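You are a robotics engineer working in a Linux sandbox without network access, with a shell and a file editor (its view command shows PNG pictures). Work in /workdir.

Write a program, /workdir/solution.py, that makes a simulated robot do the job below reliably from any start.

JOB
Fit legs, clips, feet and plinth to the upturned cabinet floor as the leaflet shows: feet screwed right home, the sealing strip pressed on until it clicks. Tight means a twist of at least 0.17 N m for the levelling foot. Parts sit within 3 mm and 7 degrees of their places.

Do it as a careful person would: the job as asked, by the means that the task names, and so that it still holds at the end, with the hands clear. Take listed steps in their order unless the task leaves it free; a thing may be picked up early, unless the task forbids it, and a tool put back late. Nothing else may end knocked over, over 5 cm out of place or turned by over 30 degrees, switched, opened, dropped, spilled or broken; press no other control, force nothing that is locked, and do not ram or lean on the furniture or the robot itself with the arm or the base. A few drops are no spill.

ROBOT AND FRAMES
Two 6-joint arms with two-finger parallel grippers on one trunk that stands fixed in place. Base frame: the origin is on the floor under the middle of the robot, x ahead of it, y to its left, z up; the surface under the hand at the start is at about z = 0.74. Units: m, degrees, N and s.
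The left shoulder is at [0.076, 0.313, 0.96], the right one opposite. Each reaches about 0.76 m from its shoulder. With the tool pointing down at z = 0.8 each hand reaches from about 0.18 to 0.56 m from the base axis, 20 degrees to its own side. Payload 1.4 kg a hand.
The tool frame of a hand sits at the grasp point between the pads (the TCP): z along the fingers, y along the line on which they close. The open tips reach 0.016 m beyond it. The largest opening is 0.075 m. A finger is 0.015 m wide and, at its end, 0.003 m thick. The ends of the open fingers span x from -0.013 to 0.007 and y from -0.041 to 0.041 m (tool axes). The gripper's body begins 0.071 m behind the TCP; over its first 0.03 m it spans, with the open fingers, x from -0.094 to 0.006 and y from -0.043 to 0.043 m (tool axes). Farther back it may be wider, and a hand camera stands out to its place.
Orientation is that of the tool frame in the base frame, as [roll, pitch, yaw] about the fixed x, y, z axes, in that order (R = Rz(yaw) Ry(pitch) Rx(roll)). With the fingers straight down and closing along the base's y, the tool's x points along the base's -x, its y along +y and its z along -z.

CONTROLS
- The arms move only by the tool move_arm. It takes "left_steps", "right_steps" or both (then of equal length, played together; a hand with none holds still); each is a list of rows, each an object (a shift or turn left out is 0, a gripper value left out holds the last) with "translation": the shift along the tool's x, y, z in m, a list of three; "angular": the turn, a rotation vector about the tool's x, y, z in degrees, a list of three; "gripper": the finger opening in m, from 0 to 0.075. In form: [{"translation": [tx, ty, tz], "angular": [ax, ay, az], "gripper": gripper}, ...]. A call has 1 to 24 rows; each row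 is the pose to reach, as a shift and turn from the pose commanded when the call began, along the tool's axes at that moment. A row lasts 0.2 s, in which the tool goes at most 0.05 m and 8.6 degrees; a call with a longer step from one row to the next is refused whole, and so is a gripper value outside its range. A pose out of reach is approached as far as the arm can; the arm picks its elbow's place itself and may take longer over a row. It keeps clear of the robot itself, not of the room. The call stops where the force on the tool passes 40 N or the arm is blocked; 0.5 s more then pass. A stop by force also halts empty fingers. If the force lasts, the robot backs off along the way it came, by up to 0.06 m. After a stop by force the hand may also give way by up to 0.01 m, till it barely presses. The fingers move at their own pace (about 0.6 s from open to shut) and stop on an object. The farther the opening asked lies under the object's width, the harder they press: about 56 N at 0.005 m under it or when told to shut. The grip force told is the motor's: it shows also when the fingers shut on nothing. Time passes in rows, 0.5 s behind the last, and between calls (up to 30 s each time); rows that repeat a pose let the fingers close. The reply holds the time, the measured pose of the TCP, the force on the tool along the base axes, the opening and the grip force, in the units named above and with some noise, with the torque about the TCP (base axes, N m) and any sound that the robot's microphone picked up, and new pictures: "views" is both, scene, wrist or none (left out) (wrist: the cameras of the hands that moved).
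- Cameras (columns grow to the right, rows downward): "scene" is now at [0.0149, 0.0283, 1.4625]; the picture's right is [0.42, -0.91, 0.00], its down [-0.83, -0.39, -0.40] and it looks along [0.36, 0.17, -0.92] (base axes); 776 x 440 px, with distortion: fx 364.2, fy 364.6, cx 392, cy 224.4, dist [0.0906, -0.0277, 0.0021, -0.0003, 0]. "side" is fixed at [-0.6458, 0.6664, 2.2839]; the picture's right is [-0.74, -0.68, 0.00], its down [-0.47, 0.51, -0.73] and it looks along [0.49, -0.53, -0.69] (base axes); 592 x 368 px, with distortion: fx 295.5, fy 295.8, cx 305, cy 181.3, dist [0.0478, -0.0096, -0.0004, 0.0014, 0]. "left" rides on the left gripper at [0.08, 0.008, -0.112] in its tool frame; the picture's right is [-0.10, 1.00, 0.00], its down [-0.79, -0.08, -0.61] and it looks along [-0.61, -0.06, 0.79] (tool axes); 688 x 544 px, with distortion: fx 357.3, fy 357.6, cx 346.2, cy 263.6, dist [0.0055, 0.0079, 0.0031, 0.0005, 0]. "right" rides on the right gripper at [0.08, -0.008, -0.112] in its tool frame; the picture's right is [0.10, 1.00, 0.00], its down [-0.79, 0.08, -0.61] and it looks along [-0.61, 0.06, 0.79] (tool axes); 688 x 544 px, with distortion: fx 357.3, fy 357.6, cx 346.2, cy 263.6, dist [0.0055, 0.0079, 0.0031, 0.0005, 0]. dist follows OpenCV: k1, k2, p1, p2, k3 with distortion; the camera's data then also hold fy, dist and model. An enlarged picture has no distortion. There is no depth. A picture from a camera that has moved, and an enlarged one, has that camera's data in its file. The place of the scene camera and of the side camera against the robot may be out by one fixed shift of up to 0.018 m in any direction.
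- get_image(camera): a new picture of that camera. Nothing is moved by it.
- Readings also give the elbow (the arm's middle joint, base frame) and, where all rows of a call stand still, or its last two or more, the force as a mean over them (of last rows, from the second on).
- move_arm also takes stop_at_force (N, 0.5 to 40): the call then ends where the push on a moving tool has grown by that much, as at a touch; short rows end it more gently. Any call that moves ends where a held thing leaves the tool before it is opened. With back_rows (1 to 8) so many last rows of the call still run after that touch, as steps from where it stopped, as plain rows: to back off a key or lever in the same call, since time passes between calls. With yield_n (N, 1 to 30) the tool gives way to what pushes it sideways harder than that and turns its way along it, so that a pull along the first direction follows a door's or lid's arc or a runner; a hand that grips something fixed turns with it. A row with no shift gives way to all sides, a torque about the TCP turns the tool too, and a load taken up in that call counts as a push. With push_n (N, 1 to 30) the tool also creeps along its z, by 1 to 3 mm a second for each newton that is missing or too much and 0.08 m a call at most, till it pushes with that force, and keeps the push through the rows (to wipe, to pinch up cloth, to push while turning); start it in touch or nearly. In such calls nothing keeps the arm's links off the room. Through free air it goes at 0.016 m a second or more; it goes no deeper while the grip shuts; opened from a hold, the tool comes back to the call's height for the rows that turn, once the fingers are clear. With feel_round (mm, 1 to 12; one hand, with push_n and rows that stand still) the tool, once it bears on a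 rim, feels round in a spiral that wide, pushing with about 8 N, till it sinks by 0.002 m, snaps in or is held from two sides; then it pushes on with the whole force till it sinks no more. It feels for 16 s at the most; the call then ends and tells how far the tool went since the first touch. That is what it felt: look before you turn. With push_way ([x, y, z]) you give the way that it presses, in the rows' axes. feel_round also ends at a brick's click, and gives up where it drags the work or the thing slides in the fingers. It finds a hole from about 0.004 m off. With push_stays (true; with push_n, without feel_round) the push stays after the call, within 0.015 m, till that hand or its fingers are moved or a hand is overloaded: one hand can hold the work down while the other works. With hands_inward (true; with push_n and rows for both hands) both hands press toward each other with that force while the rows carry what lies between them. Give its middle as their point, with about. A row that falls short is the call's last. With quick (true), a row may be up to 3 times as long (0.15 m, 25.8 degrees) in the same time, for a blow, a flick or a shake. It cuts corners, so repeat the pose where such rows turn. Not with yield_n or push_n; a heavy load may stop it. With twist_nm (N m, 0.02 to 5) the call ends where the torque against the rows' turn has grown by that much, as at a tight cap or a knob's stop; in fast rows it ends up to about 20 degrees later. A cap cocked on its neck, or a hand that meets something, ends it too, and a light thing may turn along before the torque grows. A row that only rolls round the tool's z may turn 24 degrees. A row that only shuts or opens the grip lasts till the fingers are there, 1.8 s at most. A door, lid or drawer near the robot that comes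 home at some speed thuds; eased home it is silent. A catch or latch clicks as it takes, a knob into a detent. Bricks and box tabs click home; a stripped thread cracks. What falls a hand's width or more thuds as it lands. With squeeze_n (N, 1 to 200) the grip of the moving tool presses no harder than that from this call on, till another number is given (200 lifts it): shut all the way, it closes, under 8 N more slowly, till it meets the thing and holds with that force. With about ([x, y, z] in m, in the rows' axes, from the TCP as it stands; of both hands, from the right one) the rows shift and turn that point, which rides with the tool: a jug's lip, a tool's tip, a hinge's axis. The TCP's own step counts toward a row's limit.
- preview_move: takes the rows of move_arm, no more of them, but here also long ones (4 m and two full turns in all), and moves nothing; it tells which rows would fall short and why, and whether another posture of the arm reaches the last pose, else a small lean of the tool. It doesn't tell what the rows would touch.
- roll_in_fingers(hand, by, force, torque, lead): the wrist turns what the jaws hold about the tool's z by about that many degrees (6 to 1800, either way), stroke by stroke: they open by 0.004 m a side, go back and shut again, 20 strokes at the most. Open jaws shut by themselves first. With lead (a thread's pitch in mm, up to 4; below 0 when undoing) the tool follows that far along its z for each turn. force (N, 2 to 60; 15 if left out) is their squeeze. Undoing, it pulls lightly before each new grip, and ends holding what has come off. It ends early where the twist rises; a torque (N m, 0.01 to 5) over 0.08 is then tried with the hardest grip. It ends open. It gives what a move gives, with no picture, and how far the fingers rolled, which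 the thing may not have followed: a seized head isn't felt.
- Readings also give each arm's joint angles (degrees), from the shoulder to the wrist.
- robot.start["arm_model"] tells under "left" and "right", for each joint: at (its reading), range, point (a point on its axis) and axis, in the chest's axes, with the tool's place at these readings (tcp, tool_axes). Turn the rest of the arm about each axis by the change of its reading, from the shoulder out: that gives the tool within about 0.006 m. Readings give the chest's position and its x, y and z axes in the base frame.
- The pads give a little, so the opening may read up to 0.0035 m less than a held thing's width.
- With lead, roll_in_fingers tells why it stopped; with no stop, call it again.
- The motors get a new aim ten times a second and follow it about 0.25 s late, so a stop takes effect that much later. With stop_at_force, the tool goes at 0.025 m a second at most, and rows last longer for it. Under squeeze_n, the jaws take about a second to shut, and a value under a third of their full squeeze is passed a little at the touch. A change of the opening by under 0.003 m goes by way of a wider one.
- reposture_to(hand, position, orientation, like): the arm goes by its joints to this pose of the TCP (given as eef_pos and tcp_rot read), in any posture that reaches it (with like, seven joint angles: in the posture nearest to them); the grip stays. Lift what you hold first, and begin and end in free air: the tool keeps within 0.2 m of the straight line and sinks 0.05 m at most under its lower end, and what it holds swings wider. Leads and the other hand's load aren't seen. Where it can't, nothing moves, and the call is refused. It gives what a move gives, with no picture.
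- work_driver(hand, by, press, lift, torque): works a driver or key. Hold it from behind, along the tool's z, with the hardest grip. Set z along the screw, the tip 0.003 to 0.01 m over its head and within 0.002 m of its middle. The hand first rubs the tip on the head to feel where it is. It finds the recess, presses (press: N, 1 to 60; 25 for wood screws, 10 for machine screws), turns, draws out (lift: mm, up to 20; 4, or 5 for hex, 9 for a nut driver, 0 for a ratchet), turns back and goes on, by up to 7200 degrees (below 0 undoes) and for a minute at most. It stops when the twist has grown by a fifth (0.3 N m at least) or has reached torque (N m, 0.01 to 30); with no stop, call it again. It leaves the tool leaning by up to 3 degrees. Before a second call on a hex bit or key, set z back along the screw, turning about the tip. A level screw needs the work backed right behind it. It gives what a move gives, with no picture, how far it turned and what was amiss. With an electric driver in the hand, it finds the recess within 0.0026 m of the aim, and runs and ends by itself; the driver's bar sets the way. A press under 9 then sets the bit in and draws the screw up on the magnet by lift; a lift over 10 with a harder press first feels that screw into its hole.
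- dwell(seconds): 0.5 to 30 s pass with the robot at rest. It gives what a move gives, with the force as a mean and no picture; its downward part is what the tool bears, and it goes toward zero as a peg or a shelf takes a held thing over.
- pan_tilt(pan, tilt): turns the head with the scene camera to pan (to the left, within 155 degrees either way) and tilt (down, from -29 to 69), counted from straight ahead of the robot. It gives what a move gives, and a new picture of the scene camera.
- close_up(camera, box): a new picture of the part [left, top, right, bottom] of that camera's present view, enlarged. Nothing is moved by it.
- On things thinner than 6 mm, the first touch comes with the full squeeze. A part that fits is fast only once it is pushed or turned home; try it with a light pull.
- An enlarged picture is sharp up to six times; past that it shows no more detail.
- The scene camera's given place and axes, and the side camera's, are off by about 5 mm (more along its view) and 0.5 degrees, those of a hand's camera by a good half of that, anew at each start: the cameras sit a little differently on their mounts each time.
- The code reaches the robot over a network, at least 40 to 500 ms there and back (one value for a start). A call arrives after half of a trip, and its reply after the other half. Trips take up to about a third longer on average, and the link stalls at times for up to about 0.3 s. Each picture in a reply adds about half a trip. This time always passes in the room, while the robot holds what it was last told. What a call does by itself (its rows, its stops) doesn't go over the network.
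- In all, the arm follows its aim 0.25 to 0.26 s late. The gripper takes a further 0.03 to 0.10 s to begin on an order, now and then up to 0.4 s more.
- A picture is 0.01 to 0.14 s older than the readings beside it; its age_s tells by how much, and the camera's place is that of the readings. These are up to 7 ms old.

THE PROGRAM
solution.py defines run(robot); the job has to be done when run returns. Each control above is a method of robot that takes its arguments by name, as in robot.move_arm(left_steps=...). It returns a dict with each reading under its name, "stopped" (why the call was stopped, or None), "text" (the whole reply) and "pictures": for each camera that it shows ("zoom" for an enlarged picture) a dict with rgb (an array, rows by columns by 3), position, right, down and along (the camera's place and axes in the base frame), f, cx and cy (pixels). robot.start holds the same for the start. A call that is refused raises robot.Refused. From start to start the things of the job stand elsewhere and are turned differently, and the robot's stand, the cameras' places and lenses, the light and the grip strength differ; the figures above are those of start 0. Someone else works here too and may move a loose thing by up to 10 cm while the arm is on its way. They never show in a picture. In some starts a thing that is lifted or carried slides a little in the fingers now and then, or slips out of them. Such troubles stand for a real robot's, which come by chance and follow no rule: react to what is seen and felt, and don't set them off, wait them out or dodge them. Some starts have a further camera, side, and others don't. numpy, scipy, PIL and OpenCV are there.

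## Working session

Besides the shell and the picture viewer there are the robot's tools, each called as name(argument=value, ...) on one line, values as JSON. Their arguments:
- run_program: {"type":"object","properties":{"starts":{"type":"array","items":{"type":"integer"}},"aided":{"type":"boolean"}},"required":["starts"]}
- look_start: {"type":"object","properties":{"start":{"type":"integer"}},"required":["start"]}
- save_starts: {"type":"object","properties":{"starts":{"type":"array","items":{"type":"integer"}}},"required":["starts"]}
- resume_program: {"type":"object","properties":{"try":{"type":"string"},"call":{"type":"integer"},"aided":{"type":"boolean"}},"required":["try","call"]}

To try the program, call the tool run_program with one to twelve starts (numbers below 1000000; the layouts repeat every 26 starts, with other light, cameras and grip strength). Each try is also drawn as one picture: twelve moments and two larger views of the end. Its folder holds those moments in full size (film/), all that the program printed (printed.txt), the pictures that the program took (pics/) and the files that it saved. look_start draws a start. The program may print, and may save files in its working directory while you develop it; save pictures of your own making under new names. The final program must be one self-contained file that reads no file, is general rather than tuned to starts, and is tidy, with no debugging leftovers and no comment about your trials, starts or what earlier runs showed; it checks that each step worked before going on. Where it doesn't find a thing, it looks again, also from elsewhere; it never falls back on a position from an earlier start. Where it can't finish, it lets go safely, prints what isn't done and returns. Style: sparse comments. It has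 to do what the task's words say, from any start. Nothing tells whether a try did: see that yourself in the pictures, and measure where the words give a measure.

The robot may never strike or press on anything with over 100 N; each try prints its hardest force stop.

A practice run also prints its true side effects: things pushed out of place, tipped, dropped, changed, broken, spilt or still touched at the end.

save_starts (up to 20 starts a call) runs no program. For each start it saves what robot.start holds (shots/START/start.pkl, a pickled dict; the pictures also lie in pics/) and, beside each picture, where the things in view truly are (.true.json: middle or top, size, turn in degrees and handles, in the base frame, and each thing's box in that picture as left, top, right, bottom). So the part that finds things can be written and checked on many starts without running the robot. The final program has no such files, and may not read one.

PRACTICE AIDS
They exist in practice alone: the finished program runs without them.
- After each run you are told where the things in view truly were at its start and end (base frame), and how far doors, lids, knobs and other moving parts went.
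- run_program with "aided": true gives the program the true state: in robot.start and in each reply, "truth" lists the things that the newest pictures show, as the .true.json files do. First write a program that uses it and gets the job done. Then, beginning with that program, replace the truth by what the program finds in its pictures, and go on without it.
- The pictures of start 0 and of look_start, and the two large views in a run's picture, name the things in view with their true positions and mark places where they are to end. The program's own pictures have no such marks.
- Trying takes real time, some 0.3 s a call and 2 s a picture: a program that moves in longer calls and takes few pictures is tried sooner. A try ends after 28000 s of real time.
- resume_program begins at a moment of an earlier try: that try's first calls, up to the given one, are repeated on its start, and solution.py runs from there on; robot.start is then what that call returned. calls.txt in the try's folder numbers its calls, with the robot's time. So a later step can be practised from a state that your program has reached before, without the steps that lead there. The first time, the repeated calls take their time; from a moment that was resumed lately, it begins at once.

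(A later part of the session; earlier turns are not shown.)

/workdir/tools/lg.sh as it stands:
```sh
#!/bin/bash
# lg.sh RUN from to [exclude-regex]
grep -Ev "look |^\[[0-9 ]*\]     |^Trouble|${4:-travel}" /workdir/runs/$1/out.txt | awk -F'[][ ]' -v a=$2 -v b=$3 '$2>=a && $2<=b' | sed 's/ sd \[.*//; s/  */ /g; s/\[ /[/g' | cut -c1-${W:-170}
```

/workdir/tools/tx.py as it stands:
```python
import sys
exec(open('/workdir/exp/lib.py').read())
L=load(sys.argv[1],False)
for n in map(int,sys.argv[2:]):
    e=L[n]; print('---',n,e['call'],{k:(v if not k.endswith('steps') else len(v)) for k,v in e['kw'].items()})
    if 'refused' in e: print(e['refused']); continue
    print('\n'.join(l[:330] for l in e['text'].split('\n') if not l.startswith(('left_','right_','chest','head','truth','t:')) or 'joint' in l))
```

```bash
cd /workdir && cat src/world.py
```

```text
# ---------------------------------------------------------------- the table and the things on it

PARK = {'left': pose(rz(75) @ ry(180), (0.12, 0.58, 1.0)), 'right': pose(rz(-10) @ ry(135), (0.29, -0.34, 1.19))}


class World:
    """What is known of the table and the things on it, and the looking that keeps it true."""

    def __init__(self, robot):
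        self.robot = robot
        self.arms = {hand: Arm(robot, hand) for hand in SIDE}
        self.arms['left'].partner, self.arms['right'].partner = self.arms['right'], self.arms['left']
        self.slab, self.table, self.walls = (Frame(np.eye(4), None, SLAB) for _ in range(3))
        self.extent = np.zeros((0, 2))
        self.spread_table(np.array([[0.1, -0.6], [1.1, 0.95]]))
        self.floor = self.head = self.whole = None
        self.anchors, self.fixtures, self.parts, self.studies, self.empty = [], [], [], [], []

    @property
    def bodies(self):
        return [self.table, self.slab] + self.anchors + self.fixtures + self.parts

    @property
    def laden(self):
        return next((arm for arm in self.arms.values() if arm.load is not None), None)

    def without(self, *bodies):
        return [body for body in self.bodies if body not in bodies]

    def loose(self, shape=None):
        return [part for part in self.parts if part.parent is None and shape in (None, part.shape)]

    def neighbours(self, part, within):
        spots = apply(part.pose, surface(part.shape))
        return [other for other in self.loose() if other is not part and Solids([other]).distance(spots, 1.0).min() < within]

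    def missing(self, shape):
        return COUNT[shape] - sum(part.shape is shape for part in self.parts)

    def terrain(self, *without, mover=None, extra=()):
        """The obstacles; for an arm that is about to move, the other arm is one of them."""
        standing = self.without(self.table, self.slab, *without, *(arm.load for arm in self.arms.values()))
        overhead = [self.slab, self.walls]
        if mover is not None:
            other = mover.partner
            overhead += other.bodies + [other.load] * (other.load is not None)
        return Terrain([*standing, *extra], overhead)

    def spread_table(self, corners):
        (x0, y0), (x1, y1) = corners / MM
        top = TABLE_Z / MM
        self.table.shape = block_shape(TABLE, ((x0 + 5, x1 - 5), (y0 + 5, y1 - 5), (top - 30, top)))
        self.walls.shape = block_shape(UNKNOWN, ((-200, 900), (y1 + 32, y1 + 300), (0, 1600)),
                                       ((-200, 900), (y0 - 300, y0 - 110), (0, 1600)))

    def measure_table(self, study):
        blue = (study.odds[TABLE] > study.odds[:ROBOT].max(0) + 2).astype(np.uint8)
        row, column = np.nonzero(cv2.morphologyEx(blue, cv2.MORPH_OPEN, np.ones((5, 5))))
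        spots, eye = study.view.ground(2 * np.column_stack([column, row]), TABLE_Z)[:, :2], study.view.frame.pose[:3, 3]
        sharp = np.linalg.norm(spots - eye[:2], axis=1) < 1.6 * (eye[2] - TABLE_Z)
        if sharp.sum() > 500:
            spots = np.concatenate([self.extent, np.percentile(spots[sharp], (0.05, 99.95), 0)])
            self.extent = np.array([spots.min(0), spots.max(0)])
            self.spread_table(self.extent)

    def travel(self, arm, T, grip=None, extra=(), **options):
        if arm.adrift:
            arm.anchor()
        terrain = self.terrain(mover=arm, extra=extra)
        path, depth = find_path(arm, arm.solve(T), terrain, arm.load, max(arm.width, grip or 0))
        LOG('travel', arm.hand, T[:3, 3], len(path), 'cut %.1f' % (depth * 1e3))  #D
        if depth > 0.012:
            raise Trouble(f'no clear way for the {arm.hand} arm')
        arm.trim[:] = 0
        aims = arm.aims(path)
        arm.send(aims + aims[-1:] * 2, grip, 1.0 if arm.load is None else 0.65, **options)

    def park(self, arm):
        if arm.load is None and gap(arm.pose, PARK[arm.hand])[0] > 0.06:
            self.travel(arm, PARK[arm.hand], OPEN)

    def still(self, view):
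        """The view, and the arms in it, fixed as they stand now."""
        view.frame = Frame(view.frame.pose)
        view.hiders = [Frame(body.pose, None, body.shape) for arm in self.arms.values() for body in arm.bodies]
        view.hiders.append(Frame(self.slab.pose, None, SLAB_SHADE))
        return view

    def look(self, arm, again=True):
        """Takes a picture with a hand's camera, and corrects the arm and the floor's place by it."""
        if arm.picture is None:
            arm.send([arm.sent], views='wrist')
        arm.expect_camera()
        view, camera, arm.picture = View(arm.picture, arm.camera), arm.camera, None
        view.hiders = [body for each in self.arms.values() for body in each.bodies]
        free = [camera] + self.anchors
        for anchor in self.anchors:
            anchor.expect(anchor.spread + level(0.03, 0.1))
        expected = [(frame.local, frame.spread) for frame in free]
        for width in (1, 2.5, 4):
            spread = (3 * camera.spread + spreads(0.5, 2)) * width
            search(trace([view], self.anchors, self.bodies), camera, spread, int(400 * width))
            traced = fit([view], self.anchors, self.bodies, free, (5, 3, 2), 400)
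            (share, count), (floor_share, floor_count) = support(traced), support(traced, self.floor)
            LOG('look', arm.hand, 'sup %.2f %d floor %.2f %d' % (share, count, floor_share, floor_count), 'cam', tw(camera.prior, camera.local), 'floor', tw(self.floor.prior, self.floor.local)[2:5])  #D
            astray = floor_count > 50 and floor_share < 0.55
            if count >= 40 and share > 0.55 and not astray:
                arm.learn()
                break
            for frame, (local, spread) in zip(free, expected):
                frame.local, frame.spread = local, spread
        else:
            if again and count >= 40:
                return self.look(arm, False)
            if astray and abs(apply(inv(self.floor.pose), arm.pose[:3, 3])[:2]).max() < 0.15:
                SHOT(view, traced, 'astray')  #D
                raise Trouble('the cabinet floor is not where it was')
        self.slab.local = blend(*(each.base for each in self.arms.values()), 0.5)
        view.traced = traced  #D
        return self.still(view)

    def find_floor(self, whole):
        turns = range(0, 360, 5) if self.floor is None else heading(self.floor.pose[:3, 0]) + np.arange(-45, 46, 3)
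        return match_plan(plan_view(whole, TABLE_Z + 0.016), FLOOR, turns, TONES * EMPHASIS, cv2.TM_CCOEFF_NORMED)

    def find_boards(self, whole):
        tone = plan_view(whole, TABLE_Z + 0.012) / EMPHASIS
        x, y = ((self.floor.pose[:2, 3] - PLAN_CORNER) / PLAN_CELL).astype(int)
        around = tone[max(x - 40, 0):x + 60, max(y - 130, 0):y + 130].reshape(-1, 3)
        odds = likelihoods(tone - np.median(around[around[:, 1] < np.percentile(around[:, 1], 35)], 0) + TONES[TABLE])
        wood = np.subtract(*np.clip(odds[[WOOD, TABLE]] - odds.max(0) + 1.5, 0, 1)).astype(np.float32)
        paint = np.where(np.arange(len(TONES)) == WOOD, 1, -1)
        for side in (1, -1):
            shape, half = board_shape(side), wood * ((np.arange(PLAN_SIZE[1]) - y) * side > 0)
            yield Frame(match_plan(half, shape, range(-130, -49, 3), paint, cv2.TM_CCORR), None, shape)

    def enlarged(self, whole):
        """A sharp view of the work area from the head."""
        corners = list(itertools.product((-0.25, 0.3), (-0.6, 0.62), (0, 0.06)))
        pixels = whole.project(self.floor.pose[:3, 3] + corners)[0]
        low, high = np.maximum(pixels.min(0), 0), np.minimum(pixels.max(0), whole.size - 1)
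        size = whole.size * max((high - low) / 1.9 / whole.size)
        tiles = []
        for corner in itertools.product((0, 1), (0, 1)):
            first = np.clip(low + np.array(corner) * (high - low - size), 0, whole.size - size - 1)
            box = [int(edge) for edge in (*first, *(first + size))]
            tiles.append(self.robot.close_up(camera='scene', box=box)['pictures']['zoom'])
        return mosaic(whole, tiles, self.head)

    def overview(self):
        """Looks from the head, finds the floor and the boards, and returns the picture's study."""
        first = self.head is None
        if first:
            picture = self.robot.pan_tilt(pan=15, tilt=62)['pictures']['scene']
            self.head = Frame(camera_pose(picture))
            self.head.expect(spreads(0.5, 12))
        else:
            picture = self.robot.get_image(camera='scene')['pictures']['scene']
            self.head.expect(self.head.spread + spreads(0.02, 0.2))
        whole = self.whole = View(picture, self.head)
        if first:
            self.floor = Frame(self.find_floor(whole), None, FLOOR)
            self.anchors = [self.floor, *self.find_boards(whole)]
        view = self.still(self.enlarged(whole))
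        view.frame, known = self.head, [(frame, frame.local) for frame in [self.head] + self.anchors]
        for attempt in range(3):
            for anchor in self.anchors:
                anchor.expect(level(3, 8))
                search(trace([view], [anchor], self.bodies), anchor, anchor.spread)
                anchor.expect()
            traced = fit([view], self.anchors, self.bodies, [self.head] + self.anchors, (12, 6, 3, 2), 400)
            LOG('overview', ['%.2f %d' % support(traced, a) for a in self.anchors], self.floor.pose[:3, 3], heading(self.floor.pose[:3, 0]))  #D
            if support(traced, self.floor)[0] > 0.65:
                return Study(self.still(view), self.bodies)
            self.floor.local = self.find_floor(whole)
        for frame, local in known:
            frame.local = local
        if first:
            self.floor = self.head = None
        raise Trouble('the cabinet floor was not found')

    def search_parts(self, shapes):
        for shape in shapes:
            for study in self.studies:
                study.explain(self.bodies)
            if self.missing(shape):
                self.parts += detect(shape, self.missing(shape), self.studies, self.bodies, self.terrain(), self.empty)

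    def scan(self, arm, points, worth):
        """Looks at the worthiest of these points with a hand's camera, from high enough for all that may stand there."""
        cover = [Frame(np.eye(4), None, block_shape(UNKNOWN, ((0, 1100), (-600, 1000), (740, 858))))]
        for _, T in viewpoints(arm, points, worth, 0.36, self.terrain(mover=arm, extra=cover), Solids(self.bodies))[:1]:
            self.travel(arm, T, OPEN, cover if arm.pose[2, 3] > 0.88 else [], views='wrist')
            self.studies.append(Study(self.look(arm), self.bodies))
            self.measure_table(self.studies[-1])

    def survey(self):
        """Finds where everything is: from the head, and with the hands' cameras as long as parts are missing."""
        for arm in self.arms.values():
            self.park(arm)
        first, self.studies = not self.parts, []
        self.studies = [study := self.overview()]
        if first:
            self.measure_table(study)
            self.fixtures = []
            study.explain(self.bodies)
            self.fixtures = [Frame(sheet.pose, None, LEAFLET_STAND)
                             for sheet in detect(LEAFLET, 1, [study], self.bodies, self.terrain())]
        self.parts = [part for part in self.parts if self.is_there(part, study)]
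        self.search_parts([PLINTH] if first else COUNT)
        x, y = np.meshgrid(np.arange(-0.24, 0.27, 0.03), np.arange(-0.54, 0.6, 0.03))
        offsets = np.column_stack([x.ravel(), y.ravel(), np.full(x.size, 0.03)])
        points = self.floor.pose[:3, 3] + offsets
        in_front = self.terrain().height(points) < TABLE_Z + 0.13
        for attempt in range(3):
            if not first and not any(map(self.missing, COUNT)):
                break
            for arm in (self.arms['right'], self.arms['left']):
                if first:
                    self.scan(arm, points, (abs(offsets) < 0.15).all(1) * 1.0)
                for _ in range(2):
                    worth = 0.25 ** sum(study.shows(points) for study in self.studies)
                    self.scan(arm, points, worth * in_front * (offsets[:, 1] * SIDE[arm.hand] < 0.05))
                self.park(arm)
            if first:
                self.parts, first = [], False
            self.search_parts(COUNT)
        self.studies = []
        REPORT(self)  #D

    def is_there(self, part, study):
        """False where a picture should show a part and does not."""
        study.explain(self.without(part))
        evidence, area = study.judge(part)
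        share, count = support(matched([study.view], part, self.bodies, 3), within=2.5)
        LOG('there', NAME[part.shape], part.middle, '%.2f %.0f' % (evidence / (area + 1e-9), area * 1e6), '%.2f %d' % (share, count)) if evidence < 0.3 * area else 0  #D
        return area < 0.015 * part.shape.radius or evidence > 0 or count > 12 and share > (0.7 if part.parent is None else 0.5)

    def close_up(self, part):
        """A sharp view of a part and the floor from the head, set by the floor."""
        corners = [apply(body.pose, body.shape.corners) for body in (part, self.floor)]
        pixels, size = self.whole.project(np.concatenate(corners))[0], self.whole.size
        box = np.clip([pixels.min(0) - 6, pixels.max(0) + 6], 0, size - 1).astype(int).ravel().tolist()
        view = self.still(View(self.robot.close_up(camera='scene', box=box)['pictures']['zoom'], self.head))
        view.frame.expect(spreads(0.15, 2))
        traced = fit([view], [self.floor], self.bodies, [view.frame], (8, 4, 2), 400)
        share, slack = support(traced)[0], 60 * (part.middle[2] - 0.9)
        if slack > 0:
            search(trace([view], [part], self.bodies), view.frame, spreads(0.01, slack))
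        LOG('close up', '%.2f %d' % support(traced), tw(view.frame.prior, view.frame.local))  #D
        view.traced = traced  #D
        return [view] if share > 0.6 else []

    def views_of(self, arm, part):
        return [self.look(arm)] + (self.close_up(part) if part.shape.radius > 0.1 else [])

    def refit(self, views, part, spread):
        """Fits a part to fresh views, from where it is and from within a spread of that. Returns how well that went."""
        start, fits = part.local, []
        for wide in (False, True):
            part.local = start
            search(trace(views * wide, [part], self.bodies), part, spread)
            traced = fit(views, [part], self.bodies, [part], (6, 4, 2.5, 2))
            fits.append((edge_score(traced) - 2 * wide, part.local, part.spread))
        score, part.local, part.spread = max(fits, key=lambda result: result[0])
        if part.shape in (PLINTH, STRIP) and score > 0:
            slide(views, part, self.bodies)
        traced = matched(views, part, self.bodies, 2)
        share, count = support(traced, within=1.6)
        if count < 12:
            share = 0.6 + edge_score(traced) / (sum(len(edges.trust) for edges in traced) + 1)
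        LOG('refit', NAME[part.shape], '%.2f %d score %.0f' % (share, count, edge_score(traced)), tw(part.prior, part.local), 'sd', np.sqrt(np.diag(part.spread)) * [57, 57, 57, 1e3, 1e3, 1e3])  #D
        for view in views: SHOT(view, traced, 'refit')  #D
        return share, edge_score(traced)

    def clearness(self, arm, part, T):
        """How many clear edge points of a part the hand's camera would see with the tool at T."""
        arm.camera.local, arm.lens.hiders = T @ inv(arm.tool.local), [arm.tool, *arm.fingers, Frame(self.slab.pose, None, SLAB_SHADE)]
        count = support(trace([arm.lens], [part], self.bodies))[1]
        arm.place_hand()
        return count

    def check_load(self, arm, doubtful=False):
        """Measures how the part lies in the hand. False where the pictures do not show it there."""
        part = arm.load
        views, results, grasp, held, before = self.views_of(arm, part), [], arm.grasp, part.local, part.pose

        def attempt(T, width):
            arm.hold(part, inv(T) @ arm.pose if results else grasp)
            part.local = inv(arm.pose) @ T
            share, score = self.refit(views, part, part.spread * width)
            moved = np.linalg.norm(part.middle - apply(before, part.shape.middle))
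            unlike = moved > 0.008 or turn_between(part.shape, part.pose, before) > 25
            results.append((score - 2 * bool(results) - unlike * (2 + 0.05 * abs(score)), share, part.local))
            _, share, part.local = max(results, key=lambda result: result[0])
            return share

        if (share := attempt(before, 2)) < 0.75:
            for drop, width in ((0, 12), (0.012, 4), (0.024, 4), (0.036, 4)):
                attempt(shifted(before, -drop * way_out(arm.pose)), width)
        for _ in range(2 * (share < 0.75 or doubtful)):
            best = part.local
            for other in lookalikes(part):
                share = attempt(other.pose, 4)
            if part.local is best:
                break
        local = part.local if share >= 0.45 else held
        distance, turn = gap(grasp, inv(local))
        if np.linalg.norm(apply(local, part.shape.middle) - apply(inv(grasp), part.shape.middle)) > 0.016:
            arm.mishaps += 2
        arm.hold(part, grasp if distance < 0.006 and turn < 10 else inv(local))
        part.local = local
        return share >= 0.45

    def examine(self, arm, part, studies):
        """Finds a loose part again in a new close picture, together with the earlier ones if it has not moved."""
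        shape, bodies, terrain = part.shape, self.without(part), self.terrain(part)
        study = Study(self.look(arm), bodies)
        if study.judge(part)[1] < 0.008 * shape.radius:
            LOG('examine: hidden')  #D
            return 0.0
        guesses = [Frame(part.pose, None, shape)]
        if shape.radius < 0.1 or not studies:
            guesses += study.guesses(shape, study.view.project(part.middle)[0], terrain)
        studies.append(study)
        found, quality = best_guess(guesses, study, studies, bodies, terrain)
        evidence, area = study.judge(found)
        LOG('examine', NAME[shape], 'q %.2f ev %.2f' % (quality, evidence / (area + 1e-9)), 'moved', (found.middle - part.middle) * 1e3, '%.0f deg' % turn_between(shape, found.pose, part.pose), TRUTH(found))  #D
        traced = matched([study.view], found, bodies + [found], 2)
        share, count = support(traced, within=1.8)
        SHOT(study.view, traced, 'examine')  #D
        if (quality < 0.9 or evidence < 0.1 * area) and (share < 0.8 or count < 50):
            del studies[:-1]
            found = next(iter(detect(shape, 1, studies, bodies, terrain)), None)
            if found is None:
                self.parts.remove(part)
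                raise Trouble(f'the {NAME[shape]} is not where it was')
        part.local = min((found.local @ same for same in SAME[shape]), key=lambda T: gap(T, part.local)[1])
        return quality

    def visit(self, arm, part):
        """Looks at a loose part from one side or several, until its pose is sure. Returns the pictures' studies."""
        studies, solids = [], Solids(self.without(part, self.slab) + [Frame(self.slab.pose, None, SLAB_SHADE)])
        self.park(arm.partner)
        for attempt in range(3):
            points = apply(part.pose, surface(part.shape))
            options = viewpoints(arm, points, np.ones(len(points)), 0.15 + part.shape.radius, self.terrain(mover=arm), solids)
            if options:
                _, T = max(options[:20], key=lambda option: option[0] * self.clearness(arm, part, option[1]))
                self.travel(arm, T, OPEN, views='wrist')
                quality = self.examine(arm, part, studies)
                if quality > 1.5 and (len(studies) > 1 or part.pose[2, 2] > 0.995):
                    break
        return studies
```

```bash
cd /workdir && cat src/arm.py
```

```text
# ---------------------------------------------------------------- the arms

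SIDE = {'left': -1.0, 'right': 1.0}
LOW = np.radians([-140, -88, 14, -88, -88, -118])
HIGH = np.radians([140, 118, 175, 88, 88, 118])
UPPER, FORE, BEND, WRIST = 0.264, 0.25224, math.radians(13.76), 0.074
TOOL = np.array([0.0439, 0.0, 0.166])
LINKS = [[((-55, 55), (-55, 55), (-70, 310))], [((-48, 48), (-48, 48), (-45, 285))],
         [((-45, 45), (-45, 45), (-35, 110)), ((-100, -45), (-35, 35), (39, 109))]]
OPEN, GRID = 0.075, np.array(list(itertools.product((-1, 0, 1), repeat=2)))
SLACK = np.radians([0.04, 0.15, 0.12, 0.45, 0.35, 0.55])
STIFFNESS = np.array([350, 350, 450, 33, 33, 33])

# What an arm's readings may be out by: the lean and place of its base, each joint's zero, its give
# under weight and its play, the camera's seat, and a remainder that changes as the arm moves.
LEAN, PLACE, ZERO, GIVE, PLAY, SEAT, REST = (slice(*s) for s in (
    (0, 2), (2, 5), (5, 11), (11, 17), (17, 23), (23, 29), (29, 35)))
ERRORS, DOUBT = np.zeros(35), np.zeros(35)
ERRORS[GIVE], ERRORS[PLAY] = np.radians([0, 0.03, 0.05, 0.5, 0.4, 0.1]), math.radians(-0.06)
DOUBT[LEAN], DOUBT[PLACE], DOUBT[ZERO] = math.radians(0.8), 0.012, np.radians([1.2, 1, 1, 2.2, 2, 2])
DOUBT[GIVE], DOUBT[PLAY] = np.radians([0.01, 0.04, 0.08, 0.35, 0.3, 0.2]), math.radians(0.05)
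DOUBT[SEAT], DOUBT[REST] = np.diag(spreads(0.3, (1.6, 1.6, 3.2))) ** 0.5, np.diag(spreads(0.12, 0.5)) ** 0.5


def root(hand):
    return np.array([0.06, -0.3 * SIDE[hand], 0.96])


def chain(hand, g):
    """The tool's pose, and the axis and a point of each joint, for one or many sets of joint angles."""
    turn, lift, elbow, wrist, yaw, roll = np.moveaxis(np.asarray(g)[..., None], -2, 0)
    out = np.concatenate([np.cos(turn), np.sin(turn), 0 * turn], -1)
    across = np.concatenate([-np.sin(turn), np.cos(turn), 0 * turn], -1)
    links = [np.sin(t) * out + np.cos(t) * UP for t in (lift, lift + elbow - BEND, lift + elbow + wrist)]
    points = [root(hand) + 0 * out]
    for link in (0.02 * out, UPPER * links[0], FORE * links[1], WRIST * links[2], 0 * out):
        points.append(points[-1] + link)
    x = np.cross(across, links[2])
    y, z = np.cos(yaw) * across + np.sin(yaw) * links[2], np.cos(yaw) * links[2] - np.sin(yaw) * across
    T = np.zeros(out.shape[:-1] + (4, 4))
    T[..., :3, :3] = np.stack([np.cos(roll) * x + np.sin(roll) * y, np.cos(roll) * y - np.sin(roll) * x, z], -1)
    T[..., :3, 3], T[..., 3, 3] = points[5] + T[..., :3, :3] @ TOOL, 1
    return T, np.stack([UP + 0 * out, across, across, across, x, z], -2), np.stack(points, -2)


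def inverse(hand, T):
    """Joint angles for one or many tool poses, and how many degrees they keep from their limits."""
    R = T[..., :3, :3]
    w = T[..., :3, 3] - R @ TOOL - root(hand)
    turn = np.arctan2(w[..., 1], w[..., 0])
    c, s = np.cos(turn)[..., None], np.sin(turn)[..., None]
    out, across = R[..., 0, :] * c + R[..., 1, :] * s, R[..., 1, :] * c - R[..., 0, :] * s
    pitch = np.arctan2(out[..., 2], R[..., 2, 2]) % (2 * math.pi)
    pitch = np.where(pitch > 5.3, pitch - 2 * math.pi, pitch)
    r, h = np.hypot(w[..., 0], w[..., 1]) - 0.02 - WRIST * np.sin(pitch), w[..., 2] - WRIST * np.cos(pitch)
    cosine = (r * r + h * h - UPPER ** 2 - FORE ** 2) / (2 * UPPER * FORE)
    bend = np.arccos(np.clip(cosine, -1, 1))
    lift = np.arctan2(r, h) - np.arctan2(FORE * np.sin(bend), UPPER + FORE * np.cos(bend))
    g = np.stack([turn, lift, bend + BEND, pitch - lift - bend - BEND,
                  -np.arcsin(np.clip(across[..., 2], -1, 1)), np.arctan2(across[..., 0], across[..., 1])], -1)
    room = np.degrees(np.minimum(g - LOW, HIGH - g))
    room[..., 2] = np.minimum(room[..., 2], 200 * (1 - cosine) - 4)
    room[..., 0] = np.minimum(room[..., 0], 500 * (np.hypot(w[..., 0], w[..., 1]) - 0.09))
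    return g, room.min(-1)


def jacobian(axes, points, p):
    """Turn and shift at point p for each joint, in the base's axes."""
    return np.concatenate([axes, np.cross(axes, p - points)], 1).T


def weight_torques(hand, g):
    T, axes, points = chain(hand, g)
    masses = [(1.3, points[1:3].mean(0)), (1.0, points[2:4].mean(0)), (0.5, points[3:5].mean(0)),
              (0.9, points[5] + T[:3, :3] @ [0.005, 0, 0.05])]
    return sum(-9.8 * mass * jacobian(axes, points, p)[5] * (np.arange(6) <= i + 1 + (i == 3))
               for i, (mass, p) in enumerate(masses))


def read_pose(reply, hand):
    turn = Rotation.from_euler('xyz', reply[hand + '_tcp_rot'], degrees=True)
    return pose(turn.as_matrix(), reply[hand + '_eef_pos'])


class Trouble(Exception):
    """A step did not go as it should."""


class Stopped(Trouble):
    """The robot ended a move early."""


class Arm:
    """One arm. Poses are true ones: its pictures teach it what its readings are out by."""

    def __init__(self, robot, hand):
        self.robot, self.hand = robot, hand
        self.errors, self.spread = ERRORS.copy(), np.diag(DOUBT ** 2)
        self.mount = inv(read_pose(robot.start, hand)) @ camera_pose(robot.start['pictures'][hand])
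        self.camera = Frame(np.eye(4))
        self.tool = Frame(inv(self.mount), self.camera, HAND)
        self.lens = View(robot.start['pictures'][hand], self.camera)
        self.fingers = [Frame(np.eye(4), self.tool, finger_shape(side)) for side in (-1, 1)]
        self.links = [Frame(np.eye(4), None, block_shape(ROBOT, *blocks)) for blocks in LINKS]
        self.bodies = [self.tool] + self.fingers + self.links
        self.load, self.grasp, self.mishaps, self.exit, self.heard, self.partner = None, None, 0, [], '', None
        self.way, self.lead, self.trim, self.adrift = np.zeros(6), np.zeros(6), np.zeros(6), True
        self.g = self.goal = self.sent = self.seen_at = inverse(hand, read_pose(robot.start, hand))[0]
        self.read(robot.start)

    def read(self, reply):
        g = inverse(self.hand, read_pose(reply, self.hand))[0]
        lag, moved = self.sent - g, g - self.g
        self.way = np.where(abs(moved) > 0.003, np.sign(np.where(abs(lag) > 0.002, lag, moved)), self.way)
        self.g, self.reply, self.picture = g, reply, reply.get('pictures', {}).get(self.hand)
        self.width, self.grip_force = reply[self.hand + '_width'], reply[self.hand + '_grasp_force']
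        self.force, self.moment = (np.array(reply[self.hand + key]) for key in ('_ft_force', '_moment'))
        self.place_hand()

    def place_hand(self):
        mount = twisted(self.mount, self.errors[SEAT])
        self.camera.local, self.tool.local = self.truly(self.g, self.way) @ mount, inv(mount)
        for side, finger in zip((-1, 1), self.fingers):
            finger.local = at(0, side * self.width / 2 / MM)
        _, axes, points = chain(self.hand, self.g + self.errors[ZERO])
        for link, a, b in zip(self.links, points[1:], points[2:]):
            link.local = self.base @ pose(np.stack([np.cross(axes[1], unit(b - a)), axes[1], unit(b - a)], 1), a)

    @property
    def pose(self):
        return self.tool.pose

    @property
    def base(self):
        return pose(rot([*self.errors[LEAN], 0]), root(self.hand) + self.errors[PLACE]) @ pose(None, -root(self.hand))

    def is_near(self, T):
        distance, turn = gap(self.pose, T)
        return distance < 0.022 and turn < 20

    def excess(self, g, way):
        return self.errors[ZERO] + self.errors[GIVE] * weight_torques(self.hand, g) + self.errors[PLAY] * way

    def truly(self, g, way=0):
        return twisted(self.base @ chain(self.hand, g + self.excess(g, way))[0], self.errors[REST])

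    def roughly(self, T):
        """Joint readings for many true poses, and their room, leaving out the small errors."""
        g, room = inverse(self.hand, inv(self.base) @ T)
        g = g - self.errors[ZERO]
        return g, np.minimum(room, np.degrees(np.minimum(g - LOW, HIGH - g).min(-1)))

    def bones(self, T):
        """Points along the arm from the elbow to the wrist, with the tool at T."""
        points = apply(self.base, chain(self.hand, g := self.solve(T))[2])
        return np.vstack([np.linspace(points[2], points[3], 6), points[4], (points[4] + 2 * self.wrist(g)[:4].mean(0)) / 3])

    def wrist(self, g):
        """Four corners of the motor that stands out from the wrist, then the wrist's underside, at these joint readings."""
        _, axes, points = chain(self.hand, g + self.errors[ZERO])
        out, across = axes[..., 4:5, :], axes[..., 3:4, :]
        corners = across * [[1], [1], [-1], [-1]] + np.cross(out, across) * [[1], [-1], [1], [-1]]
        under = 0.028 * (across * GRID[:, :1] + np.cross(UP, across) * GRID[:, 1:]) - 0.042 * UP
        return apply(self.base, np.concatenate([points[..., 4:5, :] - 0.1 * out + 0.034 * corners,
                                                points[..., 3:4, :] + under, points[..., 4:5, :] + under], -2))

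    def solve(self, T, way=0):
        true = inverse(self.hand, inv(self.base) @ T @ inv(twisted(np.eye(4), self.errors[REST])))[0]
        return true - self.excess(true - self.errors[ZERO], way)

    def sensitivity(self):
        """How the camera's pose, in its own axes, goes with the errors."""
        C = inv(self.base) @ self.camera.pose
        _, axes, points = chain(self.hand, self.g + self.excess(self.g, self.way))
        own = np.kron(np.eye(2), C[:3, :3].T)
        joints = own @ jacobian(axes, points, C[:3, 3])
        T = inv(self.base) @ self.pose
        return np.hstack([own @ jacobian(np.eye(3)[:2], root(self.hand), C[:3, 3]), own[:, 3:], joints,
                          joints * weight_torques(self.hand, self.g), joints * self.way, np.eye(6),
                          own @ jacobian(T[:3, :3].T, T[:3, 3], C[:3, 3]), own[:, 3:] @ T[:3, :3]])

    def expect_camera(self):
        kept = math.exp(-0.03 - np.linalg.norm(self.g - self.seen_at) / 0.5)
        self.errors[REST] *= kept
        self.spread[REST] *= kept
        self.spread[:, REST] *= kept
        self.spread[REST, REST] += np.diag((1 - kept ** 2) * DOUBT[REST] ** 2)
        self.seen_at = self.g
        self.place_hand()
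        J = self.sensitivity()
        self.camera.expect(J @ self.spread @ J.T)
        self.gain = self.spread @ J.T @ self.camera.weight

    def learn(self):
        """Takes the camera's fitted pose into the errors."""
        fitted, gain, before = self.camera.local, self.gain, self.camera.weight
        news = np.linalg.inv(self.camera.spread) - before
        news = news @ np.linalg.inv(np.eye(6) + spreads(0.06, 0.2) @ news)
        self.spread = self.spread - gain @ (np.linalg.inv(before) - np.linalg.inv(before + news)) @ gain.T
        self.spread = (self.spread + self.spread.T) / 2
        for _ in range(3):
            self.place_hand()
            self.errors = self.errors + gain @ twist(self.camera.local, fitted)
        self.place_hand()

    def send(self, aims, grip=None, pace=1.0, **options):
        """Moves through the joint aims, at a share of the full pace."""
        rows, last = [], self.sent
        for aim in np.clip(aims, LOW - 0.015, HIGH + 0.015):
            count = 1
            while True:
                steps = last + np.arange(count + 1)[:, None] / count * (aim - last)
                poses = chain(self.hand, steps)[0]
                load = max(max(d / 0.047, a / 8.2) for d, a in map(gap, poses, poses[1:]))
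                load = max(load, abs(steps[1] - last).max() / 0.19) / pace
                if load <= 1:
                    break
                count = max(count + 1, int(count * load))
            rows += zip(steps[1:], poses[1:])
            last = aim
        while rows:
            start, steps, way = chain(self.hand, self.sent)[0], [], [self.sent]
            for g, T in rows[:24]:
                step = twist(start, T)
                if np.linalg.norm(step[:3]) > 2.6:
                    break
                steps.append({'translation': step[3:].tolist(), 'angular': np.degrees(step[:3]).tolist()})
                if grip is not None:
                    steps[-1]['gripper'] = float(np.clip(grip, 0, OPEN))
                way.append(g)
            rows, self.sent = rows[len(steps):], way[-1]
            asked = {key: value for key, value in options.items() if key != 'views' or not rows}
            self.read(self.robot.move_arm(**{self.hand + '_steps': steps}, **asked))
            self.heard += self.reply['text'].lower()
            short, (distance, turn) = 'out of reach' in self.reply['text'], gap(*chain(self.hand, [self.g, self.sent])[0])
            self.adrift |= short
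            if self.reply['stopped'] or distance > (0.012 if short else 0.035) or short and turn > 8:
                reached = np.linalg.norm(way - self.g, axis=1).argmin()
                self.exit = self.exit or [self.truly(way[max(reached - 1, 0)])]
                self.partner.read(self.reply)
                for arm in (self, self.partner):
                    arm.sent, arm.goal, arm.trim, arm.adrift = arm.g, arm.g, np.zeros(6), True
                raise Stopped(f"the {self.hand} arm stopped: {self.reply['stopped'] or 'out of reach'}")
            if self.load is not None and self.width < 0.006:
                raise Trouble(f'the {NAME[self.load.shape]} slipped out of the hand')

    def anchor(self):
        """Makes the robot's commanded pose a known one again. Needs free air."""
        T = chain(self.hand, self.g)[0]
        angles = Rotation.from_matrix(T[:3, :3]).as_euler('xyz', degrees=True)
        try:
            reply = self.robot.reposture_to(hand=self.hand, position=T[:3, 3].tolist(), orientation=angles.tolist(),
                                            like=self.reply[self.hand + '_joint angles'])
        except self.robot.Refused:
            return
        self.sent = self.goal = self.g
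        self.trim, self.adrift = np.zeros(6), False
        self.read(reply)

    def aims(self, goals):
        """Joint aims for these joint goals, led by what the joints' friction holds back."""
        aims, turned = [], self.goal
        for g in goals:
            moving = abs(g - turned) > 0.0026
            self.lead = np.where(moving, np.sign(g - turned), self.lead)
            turned = np.where(moving | (self.lead * (g - turned) > 0), g, turned)
            aims.append(g + self.lead * (SLACK - self.errors[PLAY]) + self.trim)
        self.goal = turned
        return aims

    def follow(self, poses, grip=None, rest=1, **options):
        aims = self.aims([self.solve(T) for T in poses])
        self.send(aims + aims[-1:] * rest, grip, **options)

    def line(self, T, step=0.012, **options):
        start = self.truly(self.goal)
        distance, turn = gap(start, T)
        count = int(max(distance / step, turn / (step * 250))) + 1
        self.follow([blend(start, T, (i + 1) / count) for i in range(count)], **options)

    def correct(self, T, point, share=0.75):
        """Trims the three big joints by the miss of a point of the tool. Returns the miss."""
        spot = apply(self.pose, point)
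        miss = apply(T, point) - spot
        J = jacobian(*chain(self.hand, self.g)[1:], spot)[3:, :3]
        self.trim[:3] = np.clip(self.trim[:3] + share * np.linalg.solve(J.T @ J + 0.001 * np.eye(3), J.T @ miss),
                                -0.02, 0.02)
        return miss

    def steer(self, poses, point=(0, 0, 0)):
        """Creeps through poses in free air, so that the joints keep their way while it trims. Returns the last miss."""
        for T in poses:
            self.line(T, 0.006)
            miss = self.correct(T, point)
        return miss

    def press(self, T, force, point=(0, 0, 0), **options):
        """Holds the pose while a point of the tool pushes with this force on what stops it."""
        aim = self.aims([self.solve(T)])[0]
        give = jacobian(*chain(self.hand, aim)[1:], apply(T, point))[3:].T @ force / STIFFNESS
        self.send([aim + give * share for share in (0.3, 0.6, 0.85, 1, 1)], **options)

    def grip(self, width, **options):
        self.send([self.sent] * 2, width, **options)

    def settle(self, T, point=(0, 0, 0), within=0.0006):
        """Works a point of the tool to its place in free air."""
        for _ in range(4):
            miss = apply(T, point) - apply(self.pose, point)
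            if np.linalg.norm(miss * [1, 1, 0.5]) < within:
                break
            self.correct(T, point)
            self.follow([T])

    def hold(self, part, grasp):
        part.parent, part.local, self.load, self.grasp = self.tool, inv(grasp), part, grasp
        part.expect(spreads((1.5, 4, 1.5), (2.5, 1, 2.5), part.local) + spreads((0.01, 0.01, 10 * (part.shape is LEG) + 0.01), 0.01))

    def withdraw(self, **options):
        """Leaves the place where it worked by the way noted for that."""
        while self.exit:
            self.line(self.exit.pop(), 0.008, **({} if self.exit else options))
        if self.adrift:
            self.anchor()
```

```bash
cd /workdir && W=200 tools/lg.sh 026_start16 135 190 'look|travel' | head -50; python3 tools/tx.py 026_start16 144 145 146 147 148 | cut -c1-260
```

```text
[135 328] examine leg q 1.25 ev 0.51 moved [-0.04 -0.06 0.87] 1 deg truth: d [0. 0. 1.] tilt 0/0
[135 328] plan left cost 3.9 grasp [0.25 0.07 66.97] w 28/40 tilt in part 15 world 15 take 1.3
[137 335] examine leg q 1.34 ev 0.57 moved [0.1 0.06 -1.07] 1 deg truth: d [-0. -0. 2.] tilt 0/1
[142 342] at [-0.38 0.03 -0.09 0.2 -0.37 -0.2 ] [0.6 1. 0.7]
[143 344] shut 25.9 of 27.8 53.9 [0.9 0.1 0.3]
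[144 346] refit leg 0.98 60 score 50 [-0.42 0.22 -0.33 -0.88 -0.43 -0.27]
[144 346] DELIVER leg left [('insert', 2.5)]
[146 351] TROUBLE the left arm stopped: stopped in row 1 (left hand): the held thing left the tool; the commanded pose is now the measured one <- recover:2629 grip:1012 send:951
[157 362] overview ['0.95 230', '1.00 90', '1.00 80'] [0.44 0.21 0.74] -91.04330159156726
[157 362] REPORT cpu 71 extent [0.17 -0.41 0.99 0.83] missing {}
[157 362] TROUBLE no leg is to be seen <- advance:2277
[164 366] overview ['0.96 230', '1.00 90', '1.00 80'] [0.44 0.21 0.74] -91.05486913189998
[164 366] REPORT cpu 72 extent [0.17 -0.41 0.99 0.83] missing {}
[164 366] TROUBLE no leg is to be seen <- advance:2277
[171 370] overview ['0.96 230', '1.00 90', '1.00 80'] [0.44 0.21 0.74] -91.04445300302466
[171 370] REPORT cpu 73 extent [0.17 -0.41 0.99 0.83] missing {}
[171 370] TROUBLE no leg is to be seen <- advance:2277
[178 374] overview ['0.96 230', '1.00 90', '1.00 80'] [0.44 0.21 0.74] -91.0328308454271
[178 374] REPORT cpu 75 extent [0.17 -0.41 0.99 0.83] missing {}
[178 374] TROUBLE no leg is to be seen <- advance:2277
[185 378] overview ['0.96 230', '1.00 90', '1.00 80'] [0.44 0.21 0.74] -91.01486258817631
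[185 378] REPORT cpu 76 extent [0.17 -0.41 0.99 0.83] missing {}
[185 378] TROUBLE no leg is to be seen <- advance:2277
--- 144 move_arm {'left_steps': 7, 'views': 'wrist'}
left_joint angles: [8.0, -13.4, 0.0, 145.2, 47.8, 104.8, 90.8]
right_joint angles: [-9.1, -22.6, 0.0, 78.1, 79.9, 91.4, -0.1]
left joints allow a turn about the tool's z of: [230.0, -20.0]
--- 145 move_arm {'left_steps': 16, 'views': 'wrist'}
left_joint angles: [17.1, 54.7, 0.0, 48.8, 62.4, 96.4, 31.9]
right_joint angles: [-9.1, -22.6, 0.0, 78.1, 79.9, 91.4, -0.1]
left joints allow a turn about the tool's z of: [150.0, -80.0]
--- 146 move_arm {'left_steps': 2}
left_joint angles: [17.1, 54.7, 0.0, 48.8, 62.4, 96.5, 32.0]
right_joint angles: [-9.1, -22.6, 0.0, 78.1, 79.9, 91.5, -0.1]
left joints allow a turn about the tool's z of: [150.0, -80.0]
stopped in row 1 (left hand): the held thing left the tool; the commanded pose is now the measured one
--- 147 move_arm {'left_steps': 2}
left_joint angles: [17.1, 54.7, 0.0, 48.9, 62.4, 96.5, 32.0]
right_joint angles: [-9.1, -22.6, 0.0, 78.1, 79.9, 91.5, -0.1]
left joints allow a turn about the tool's z of: [150.0, -80.0]
--- 148 move_arm {'left_steps': 2}
left_joint angles: [17.2, 55.5, 0.0, 47.9, 63.7, 95.9, 30.9]
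right_joint angles: [-9.1, -22.6, 0.0, 78.1, 79.9, 91.5, -0.1]
left joints allow a turn about the tool's z of: [150.0, -80.0]
```

```bash
cd /workdir && W=220 tools/lg.sh 026_start25 740 790 'travel' | head -50; cat exp/harness.py
```

```text
[743 1545] close up 0.97 157 [-0.05 -0.03 -0.05 0.52 -0.49 1.98]
[743 1545] refit plinth 0.97 150 score 88 [0.23 -0.07 -0.42 -0.65 -0.12 -0.35]
[743 1545] FITTED plinth truth: d [-2. 1. -0.] tilt 0/0
[743 1545] FETCH sealing strip [0.42 -0.11 0.76] left cost 12.9 truth: d [-1. 0. -0.] tilt 0/3
[744 1550] examine sealing strip q 1.98 ev 0.99 moved [0.33 -1.38 -2.34] 1 deg truth: d [-1. 2. 2.] tilt 0/2
[744 1550] plan left cost 17.8 grasp [46.46 -0. 21.33] w 23/39 tilt in part 18 world 19 take 4.4
[746 1560] examine sealing strip q 1.98 ev 1.00 moved [-0.31 1.24 2.14] 1 deg truth: d [-1. 0. -0.] tilt 0/2
[751 1568] at [0.37 -0.24 0.08 -0.21 0.1 0.04] [-0.3 1.4 -0.2]
[752 1569] shut 21.8 of 22.6 56.3 [-0.2 -0.8 3.7]
[754 1571] close up 0.78 74 [-0.03 0.01 -0.07 0.07 0.75 -0.54]
[754 1571] refit sealing strip 0.91 96 score 44 [-0.81 -0.73 0.01 -0.3 -0.5 -0.16]
[754 1571] DELIVER sealing strip left [('insert', 4.8)]
[757 1579] close up 0.97 175 [-0.06 -0.01 -0.04 0.37 -0.59 2.21]
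[757 1579] refit sealing strip 0.94 93 score 50 [-2.07 -0.9 -0.07 0.86 -0.96 1.5 ]
[761 1584] close up 0.96 171 [-0.06 0. -0.03 0.39 -0.63 2.18]
[761 1584] refit sealing strip 0.86 104 score 56 [0.35 -0.37 0.07 0.95 -0.05 -0.48]
[765 1590] entry [-0.02 0.46 0.1 ] F [0.4 1. 0.4]
[766 1592] stage -2 [0. 0. 0.] [-0.45 -4.36 0.85] F [-1.2 2.5 12.7] M [-0.4 0.19 -0.15] ['heard: snap']
[766 1592] TROUBLE the sealing strip went down beside its place <- advance:2269 deliver:2422 insert:2500 lower:2537
[771 1598] DELIVER sealing strip left [('insert', 5.9)]
[774 1610] TROUBLE the cabinet floor is not where it was <- advance:2269 deliver:2422 insert:2488 confirm:2425 check_load:1931 views_of:1900 look:1759 look:1762
[776 1613] DELIVER sealing strip left [('set_down', 22.5)]
[782 1625] DELIVER sealing strip left [('set_down', 19.7)]
[788 1634] DELIVER sealing strip left [('set_down', 22.3)]

import os
# ======== dev hooks
class DEV: robot = None; n = 0; shots = True; t0 = time.process_time(); truth = []
TRUE_NAMES = {LEG: 'cabinet leg', CLIP: 'plinth clip', FOOT: 'levelling foot', PLINTH: 'plinth', STRIP: 'sealing strip', FLOOR: 'cabinet floor'}
def LOG(*a):
    r = DEV.robot
    print('[%d %.0f]' % (r.n, r.last.get('t', 0)) if r is not None else '', *a, flush=True)
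def SHOT(view, traced, tag):
    if DEV.robot is None or not DEV.shots: return
    DEV.n += 1; cv2.imwrite('d%03d_c%d_%s.jpg' % (DEV.n, DEV.robot.n, tag), draw(view, list(traced or []) + list(getattr(view, 'traced', [])))[..., ::-1], [cv2.IMWRITE_JPEG_QUALITY, 85])
def HEARD(arm): return [l for l in arm.reply['text'].split('\n') if not l.startswith(('t:', 'left', 'right', 'chest', 'head', 'truth'))and len(l) < 200] or ''
def TRUTH(part):
    r = DEV.robot
    if r is None: return ''
    T = [t for t in r.truth if t['name'] == TRUE_NAMES[part.shape]]
    if not T: return 'truth: none'
    t = min(T, key=lambda t: np.linalg.norm(np.array(t['centre']) - part.middle))
    f = r.floor; w = DEV.world.floor
    d = np.array(t['centre']) - part.middle if f is None else apply(w.pose @ inv(truth_pose(f, FLOOR)), t['centre']) - part.middle
    return 'truth: d %s tilt %.0f/%.0f' % ((d * 1e3).round(0), t['tilt'], angle(part.pose[:3, 2], UP))
def REPORT(world):
    LOG('REPORT cpu %.0f' % (time.process_time() - DEV.t0), 'extent', world.extent.ravel(), 'missing', {NAME[s]: world.missing(s) for s in COUNT if world.missing(s)})
    for p in world.loose(): LOG('   ', NAME[p.shape], p.middle, TRUTH(p))
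def DEBUG(shape,body,res,studies,traced,terrain):
    if os.environ.get('DBG'): print('   guess',(body.middle*1e3).round(),'z',body.pose[:3,2].round(2),'score %.0f q %.2f'%(res[0]*1e6,res[1]),'ev %.0f area %.0f'%tuple(np.sum([s.judge(body) for s in studies],0)*1e6),'edge %.0f'%edge_score(traced),'unrest %.1f'%(unrest(body,terrain)*1e3))
def KNOWN(robot): return dict(robot=robot, LEG=LEG, CLIP=CLIP, FOOT=FOOT, PLINTH=PLINTH, STRIP=STRIP, FLOOR=FLOOR, HAND=HAND, SLAB=SLAB, LEAFLET_STAND=LEAFLET_STAND)
CLASSES = ('Frame', 'Arm', 'Shape', 'World', 'Slot', 'Job', 'Planner', 'View', 'Grasps')
def CHECKPOINT(job):
    r = DEV.robot
    if r is None or not DEV.shots: return
    known = {id(v): k for k, v in KNOWN(r).items()}
    for a in job.world.arms.values(): a.reply = {**a.reply, 'pictures': {}}
    for w in [job.world.whole] + [a.lens for a in job.world.arms.values()]: w.rgb = w.smooth = w.tones = None
    with open('cp%04d.pkl' % r.n, 'wb') as f:
        P = pickle.Pickler(f)
        P.persistent_id = lambda o: known.get(id(o)) or (('class', o.__name__) if isinstance(o, type) and o.__name__ in CLASSES else None)
        P.dump(job)
def restore(robot, path):
    U = pickle.Unpickler(open(path, 'rb')); K = {**KNOWN(robot), 'grasps': None}
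    U.persistent_load = lambda k: globals()[k[1]] if isinstance(k, tuple) else K[k]
    job = U.load(); A = job.world.arms
    for a in A.values():
        for f, side in zip(a.fingers, (-1, 1)): f.shape = finger_shape(side)
        for f, b in zip(a.links, LINKS): f.shape = block_shape(ROBOT, *b)
    if not hasattr(A['left'], 'partner'):
        A['left'].partner, A['right'].partner = A['right'], A['left']; A['left'].mishaps = A['right'].mishaps = 0
        job.world.spread_table(job.world.extent); job.world.slab.shape = SLAB
        for s in job.slots:
            n = Slot(job.world, s.shape, s.seat); s.stages, s.step, s.way_in, s.free_turn, s.clicked = n.stages, n.step, n.way_in, FREE_TURN, False
    job.world.empty = getattr(job.world, 'empty', [])
    return job
def ONTROUBLE(job):
    e = sys.exc_info()[1]; tb = traceback.extract_tb(e.__traceback__)
    LOG('TROUBLE', e, '<-', ' '.join('%s:%d' % (f.name, f.lineno) for f in tb[1:]))
PATIENCE = 7
def run(robot):
    import contextlib, resource, json
    robot = DEV.robot = Logged(robot)
    with open('out.txt', 'w') as f, contextlib.redirect_stdout(f):
        try:
            if robot.start['t'] > 1:
                path = open('/workdir/resume.txt').read().strip(); job = restore(robot, path); robot.n = int(path[-8:-4])
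            else: job = Job(robot)
            DEV.world = job.world; job.run()
        except Exception: traceback.print_exc(file=f)
        LOG('END cpu %.0f mem %d' % (time.process_time() - DEV.t0, resource.getrusage(0).ru_maxrss // 1024))
    L = open('out.txt').read().split('\n')
    print('\n'.join([l.split('<-')[0][:90] for l in L if 'TROUBLE' in l][:6] + L[-3:]))
class Enough(Exception): pass
def ONLY(shapes):
    def advance(s):
        for sl in s.slots: sl.done = sl.shape not in shapes
        _advance(s)
    def insert(s, arm, slot, same):
        s.world.travel(arm, slot.pose @ at(*slot.way_in[0]) @ at(z=20) @ same @ inv(arm.load.local), views='wrist'); s.world.check_load(arm, True)
        LOG('READY', TRUTH(arm.load)); raise Enough()
    _advance = Job.advance; Job.advance = advance; Job.insert = insert
if os.path.exists('/workdir/only.txt') and os.getcwd().startswith('/workdir/runs'): ONLY([PLINTH])
```

```bash
cd /workdir && W=200 tools/lg.sh 026_start15 790 870 'XXX' | grep -v '] travel\|] look' | head -70
```

```text
[793 1566] entry [-0.11 -3.32 -0.88] F [-4.3 3. 6.5]
[797 1570] entry [1.92 -3.29 -0.18] F [-2. 1.7 8.1]
[798 1572] stage 8 [2. 0. 0.6] [-4.29 -4.07 15.83] F [-7.5 3. 24. ] M [-0.04 0.11 0.04] 
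[802 1576] entry [0.5 -4.66 -0.32] F [-2.6 3. 7.6]
[806 1580] entry [1.78 -5.32 0.2 ] F [-2.5 2. 2.8]
[807 1582] stage 8 [-2. 0. -0.6] [-0.79 -6.52 8.5 ] F [-2.1 1.4 1.3] M [0.14 -0.33 0.14] 
[808 1583] stage -4 [-2. 0. -0.6] [0.11 -6.46 -2.69] F [-3.1 2.5 10.5] M [0.05 0.26 0.22] 
[808 1583] TROUBLE the plinth went down beside its place <- advance:2269 deliver:2422 insert:2500 lower:2537
[813 1590] DELIVER plinth left [('insert', 11.9)]
[815 1591] close up 1.00 261 [-0.04 0. -0.08 -0.01 0.42 0.21]
[815 1591] refit plinth 0.90 115 score 82 [-0.15 0.65 0.27 1.13 -0.65 1.22]
[815 1591] refit plinth 0.59 133 score 23 [-0.01 -0.04 -0.04 -0.08 -0.05 0.16]
[815 1591] refit plinth 0.39 96 score -18 [4.4 -5.29 -2.37 4.23 8.86 2.67]
[815 1591] refit plinth 0.35 129 score -50 [-5.35 -7.02 1.94 7.74 0.93 -3.94]
[819 1599] close up 1.00 226 [-0.06 0. -0.06 0.07 0.15 -0.2 ]
[819 1599] refit plinth 0.95 98 score 64 [-0.14 0.66 0.3 1.01 -0.94 1.71]
[823 1605] entry [4.41 -4.7 1.79] F [-1.2 1.6 -1.1]
[827 1609] entry [3.68 -3.7 1.38] F [-0.1 2.4 0.9]
[828 1611] stage 19 [0. 0. 0.] [6.16 -5.04 20.49] F [-4.8 2.5 4.6] M [-1. -0.42 0.14] 
[829 1613] stage 8 [0. 0. 0.] [7.06 -3.89 4.03] F [0.2 1.4 -1.3] M [0.05 0.11 0.33] 
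[830 1614] stage -4 [0. 0. 0.] [4.34 -4.07 -2.9 ] F [-6.8 1.8 20.8] M [0.01 0.14 0.3 ] 
[830 1614] TROUBLE the plinth went down beside its place <- advance:2269 deliver:2422 insert:2500 lower:2537
[835 1621] DELIVER plinth left [('set_down', 13.3)]
[837 1624] close up 0.99 268 [-0.04 -0.02 -0.16 0.06 0.6 0.18]
[837 1624] refit plinth 0.83 110 score 70 [-0.23 1.3 0.48 1.52 -1.46 2.63]
[848 1636] overview ['0.97 268', '0.76 119', '0.57 124'] [0.43 0.09 0.74] -174.55093155511446
[848 1636] there leg [0.32 0.16 0.81] 0.02 107 1.00 6
[848 1636] there foot [0.53 0.18 0.86] 0.26 641 0.93 29
[848 1636] there foot [0.54 0.02 0.86] 0.24 378 0.89 18
[848 1636] REPORT cpu 213 extent [0.2 -0.52 1.02 0.72] missing {}
[848 1636] FETCH plinth [0.4 0.38 0.8 ] left cost 3.2 truth: d [2. -1. 1.] tilt 0/1
[849 1644] examine plinth q 1.72 ev 0.86 moved [1.55 0.91 0.96] 1 deg truth: d [-1. -0. -0.] tilt 0/0
[849 1644] plan left cost 3.2 grasp [0. -8. 86.] w 16/28 tilt in part 0 world 0 take 0.9
[851 1651] examine plinth q 1.67 ev 0.74 moved [-0.12 -0.45 1.41] 0 deg truth: d [-1. -0. -2.] tilt 0/1
[857 1660] at [-0.17 0.35 0.1 0.77 0.28 1.29] [-1.4 -1.2 0.1]
[858 1661] shut 15.9 of 16.0 50.6 [-2.5 -0.1 0.3]
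[860 1663] close up 0.99 268 [-0.04 -0.03 -0.05 -1. 0.28 0.44]
[860 1663] refit plinth 0.76 129 score 76 [0.17 0.73 0.16 -0.85 -0.31 1.37]
[860 1663] DELIVER plinth left [('insert', 2.3)]
[862 1667] close up 0.99 268 [-0.04 -0.02 -0.04 -0.66 0.27 0.34]
[862 1667] refit plinth 0.86 143 score 92 [0.39 0.87 0.18 -1.79 -0.16 0.83]
[862 1667] refit plinth 0.63 134 score 37 [-0.23 -0.47 -0.18 -0.14 -0.22 -0.66]
[862 1667] refit plinth 0.46 106 score -20 [5.73 -6.84 -1.77 4.68 10.83 3.15]
[862 1667] refit plinth 0.44 116 score -25 [-5.4 -6.39 1.78 6.58 1.6 -1.47]
[866 1675] close up 0.98 236 [-0.07 -0.02 -0.02 -0.58 0.24 -0.16]
[866 1675] refit plinth 0.89 119 score 62 [0. 0.84 0.16 -1.67 -0.44 0.27]
[870 1681] entry [0.21 0.04 0.91] F [1.2 -0.2 -2.1]
```

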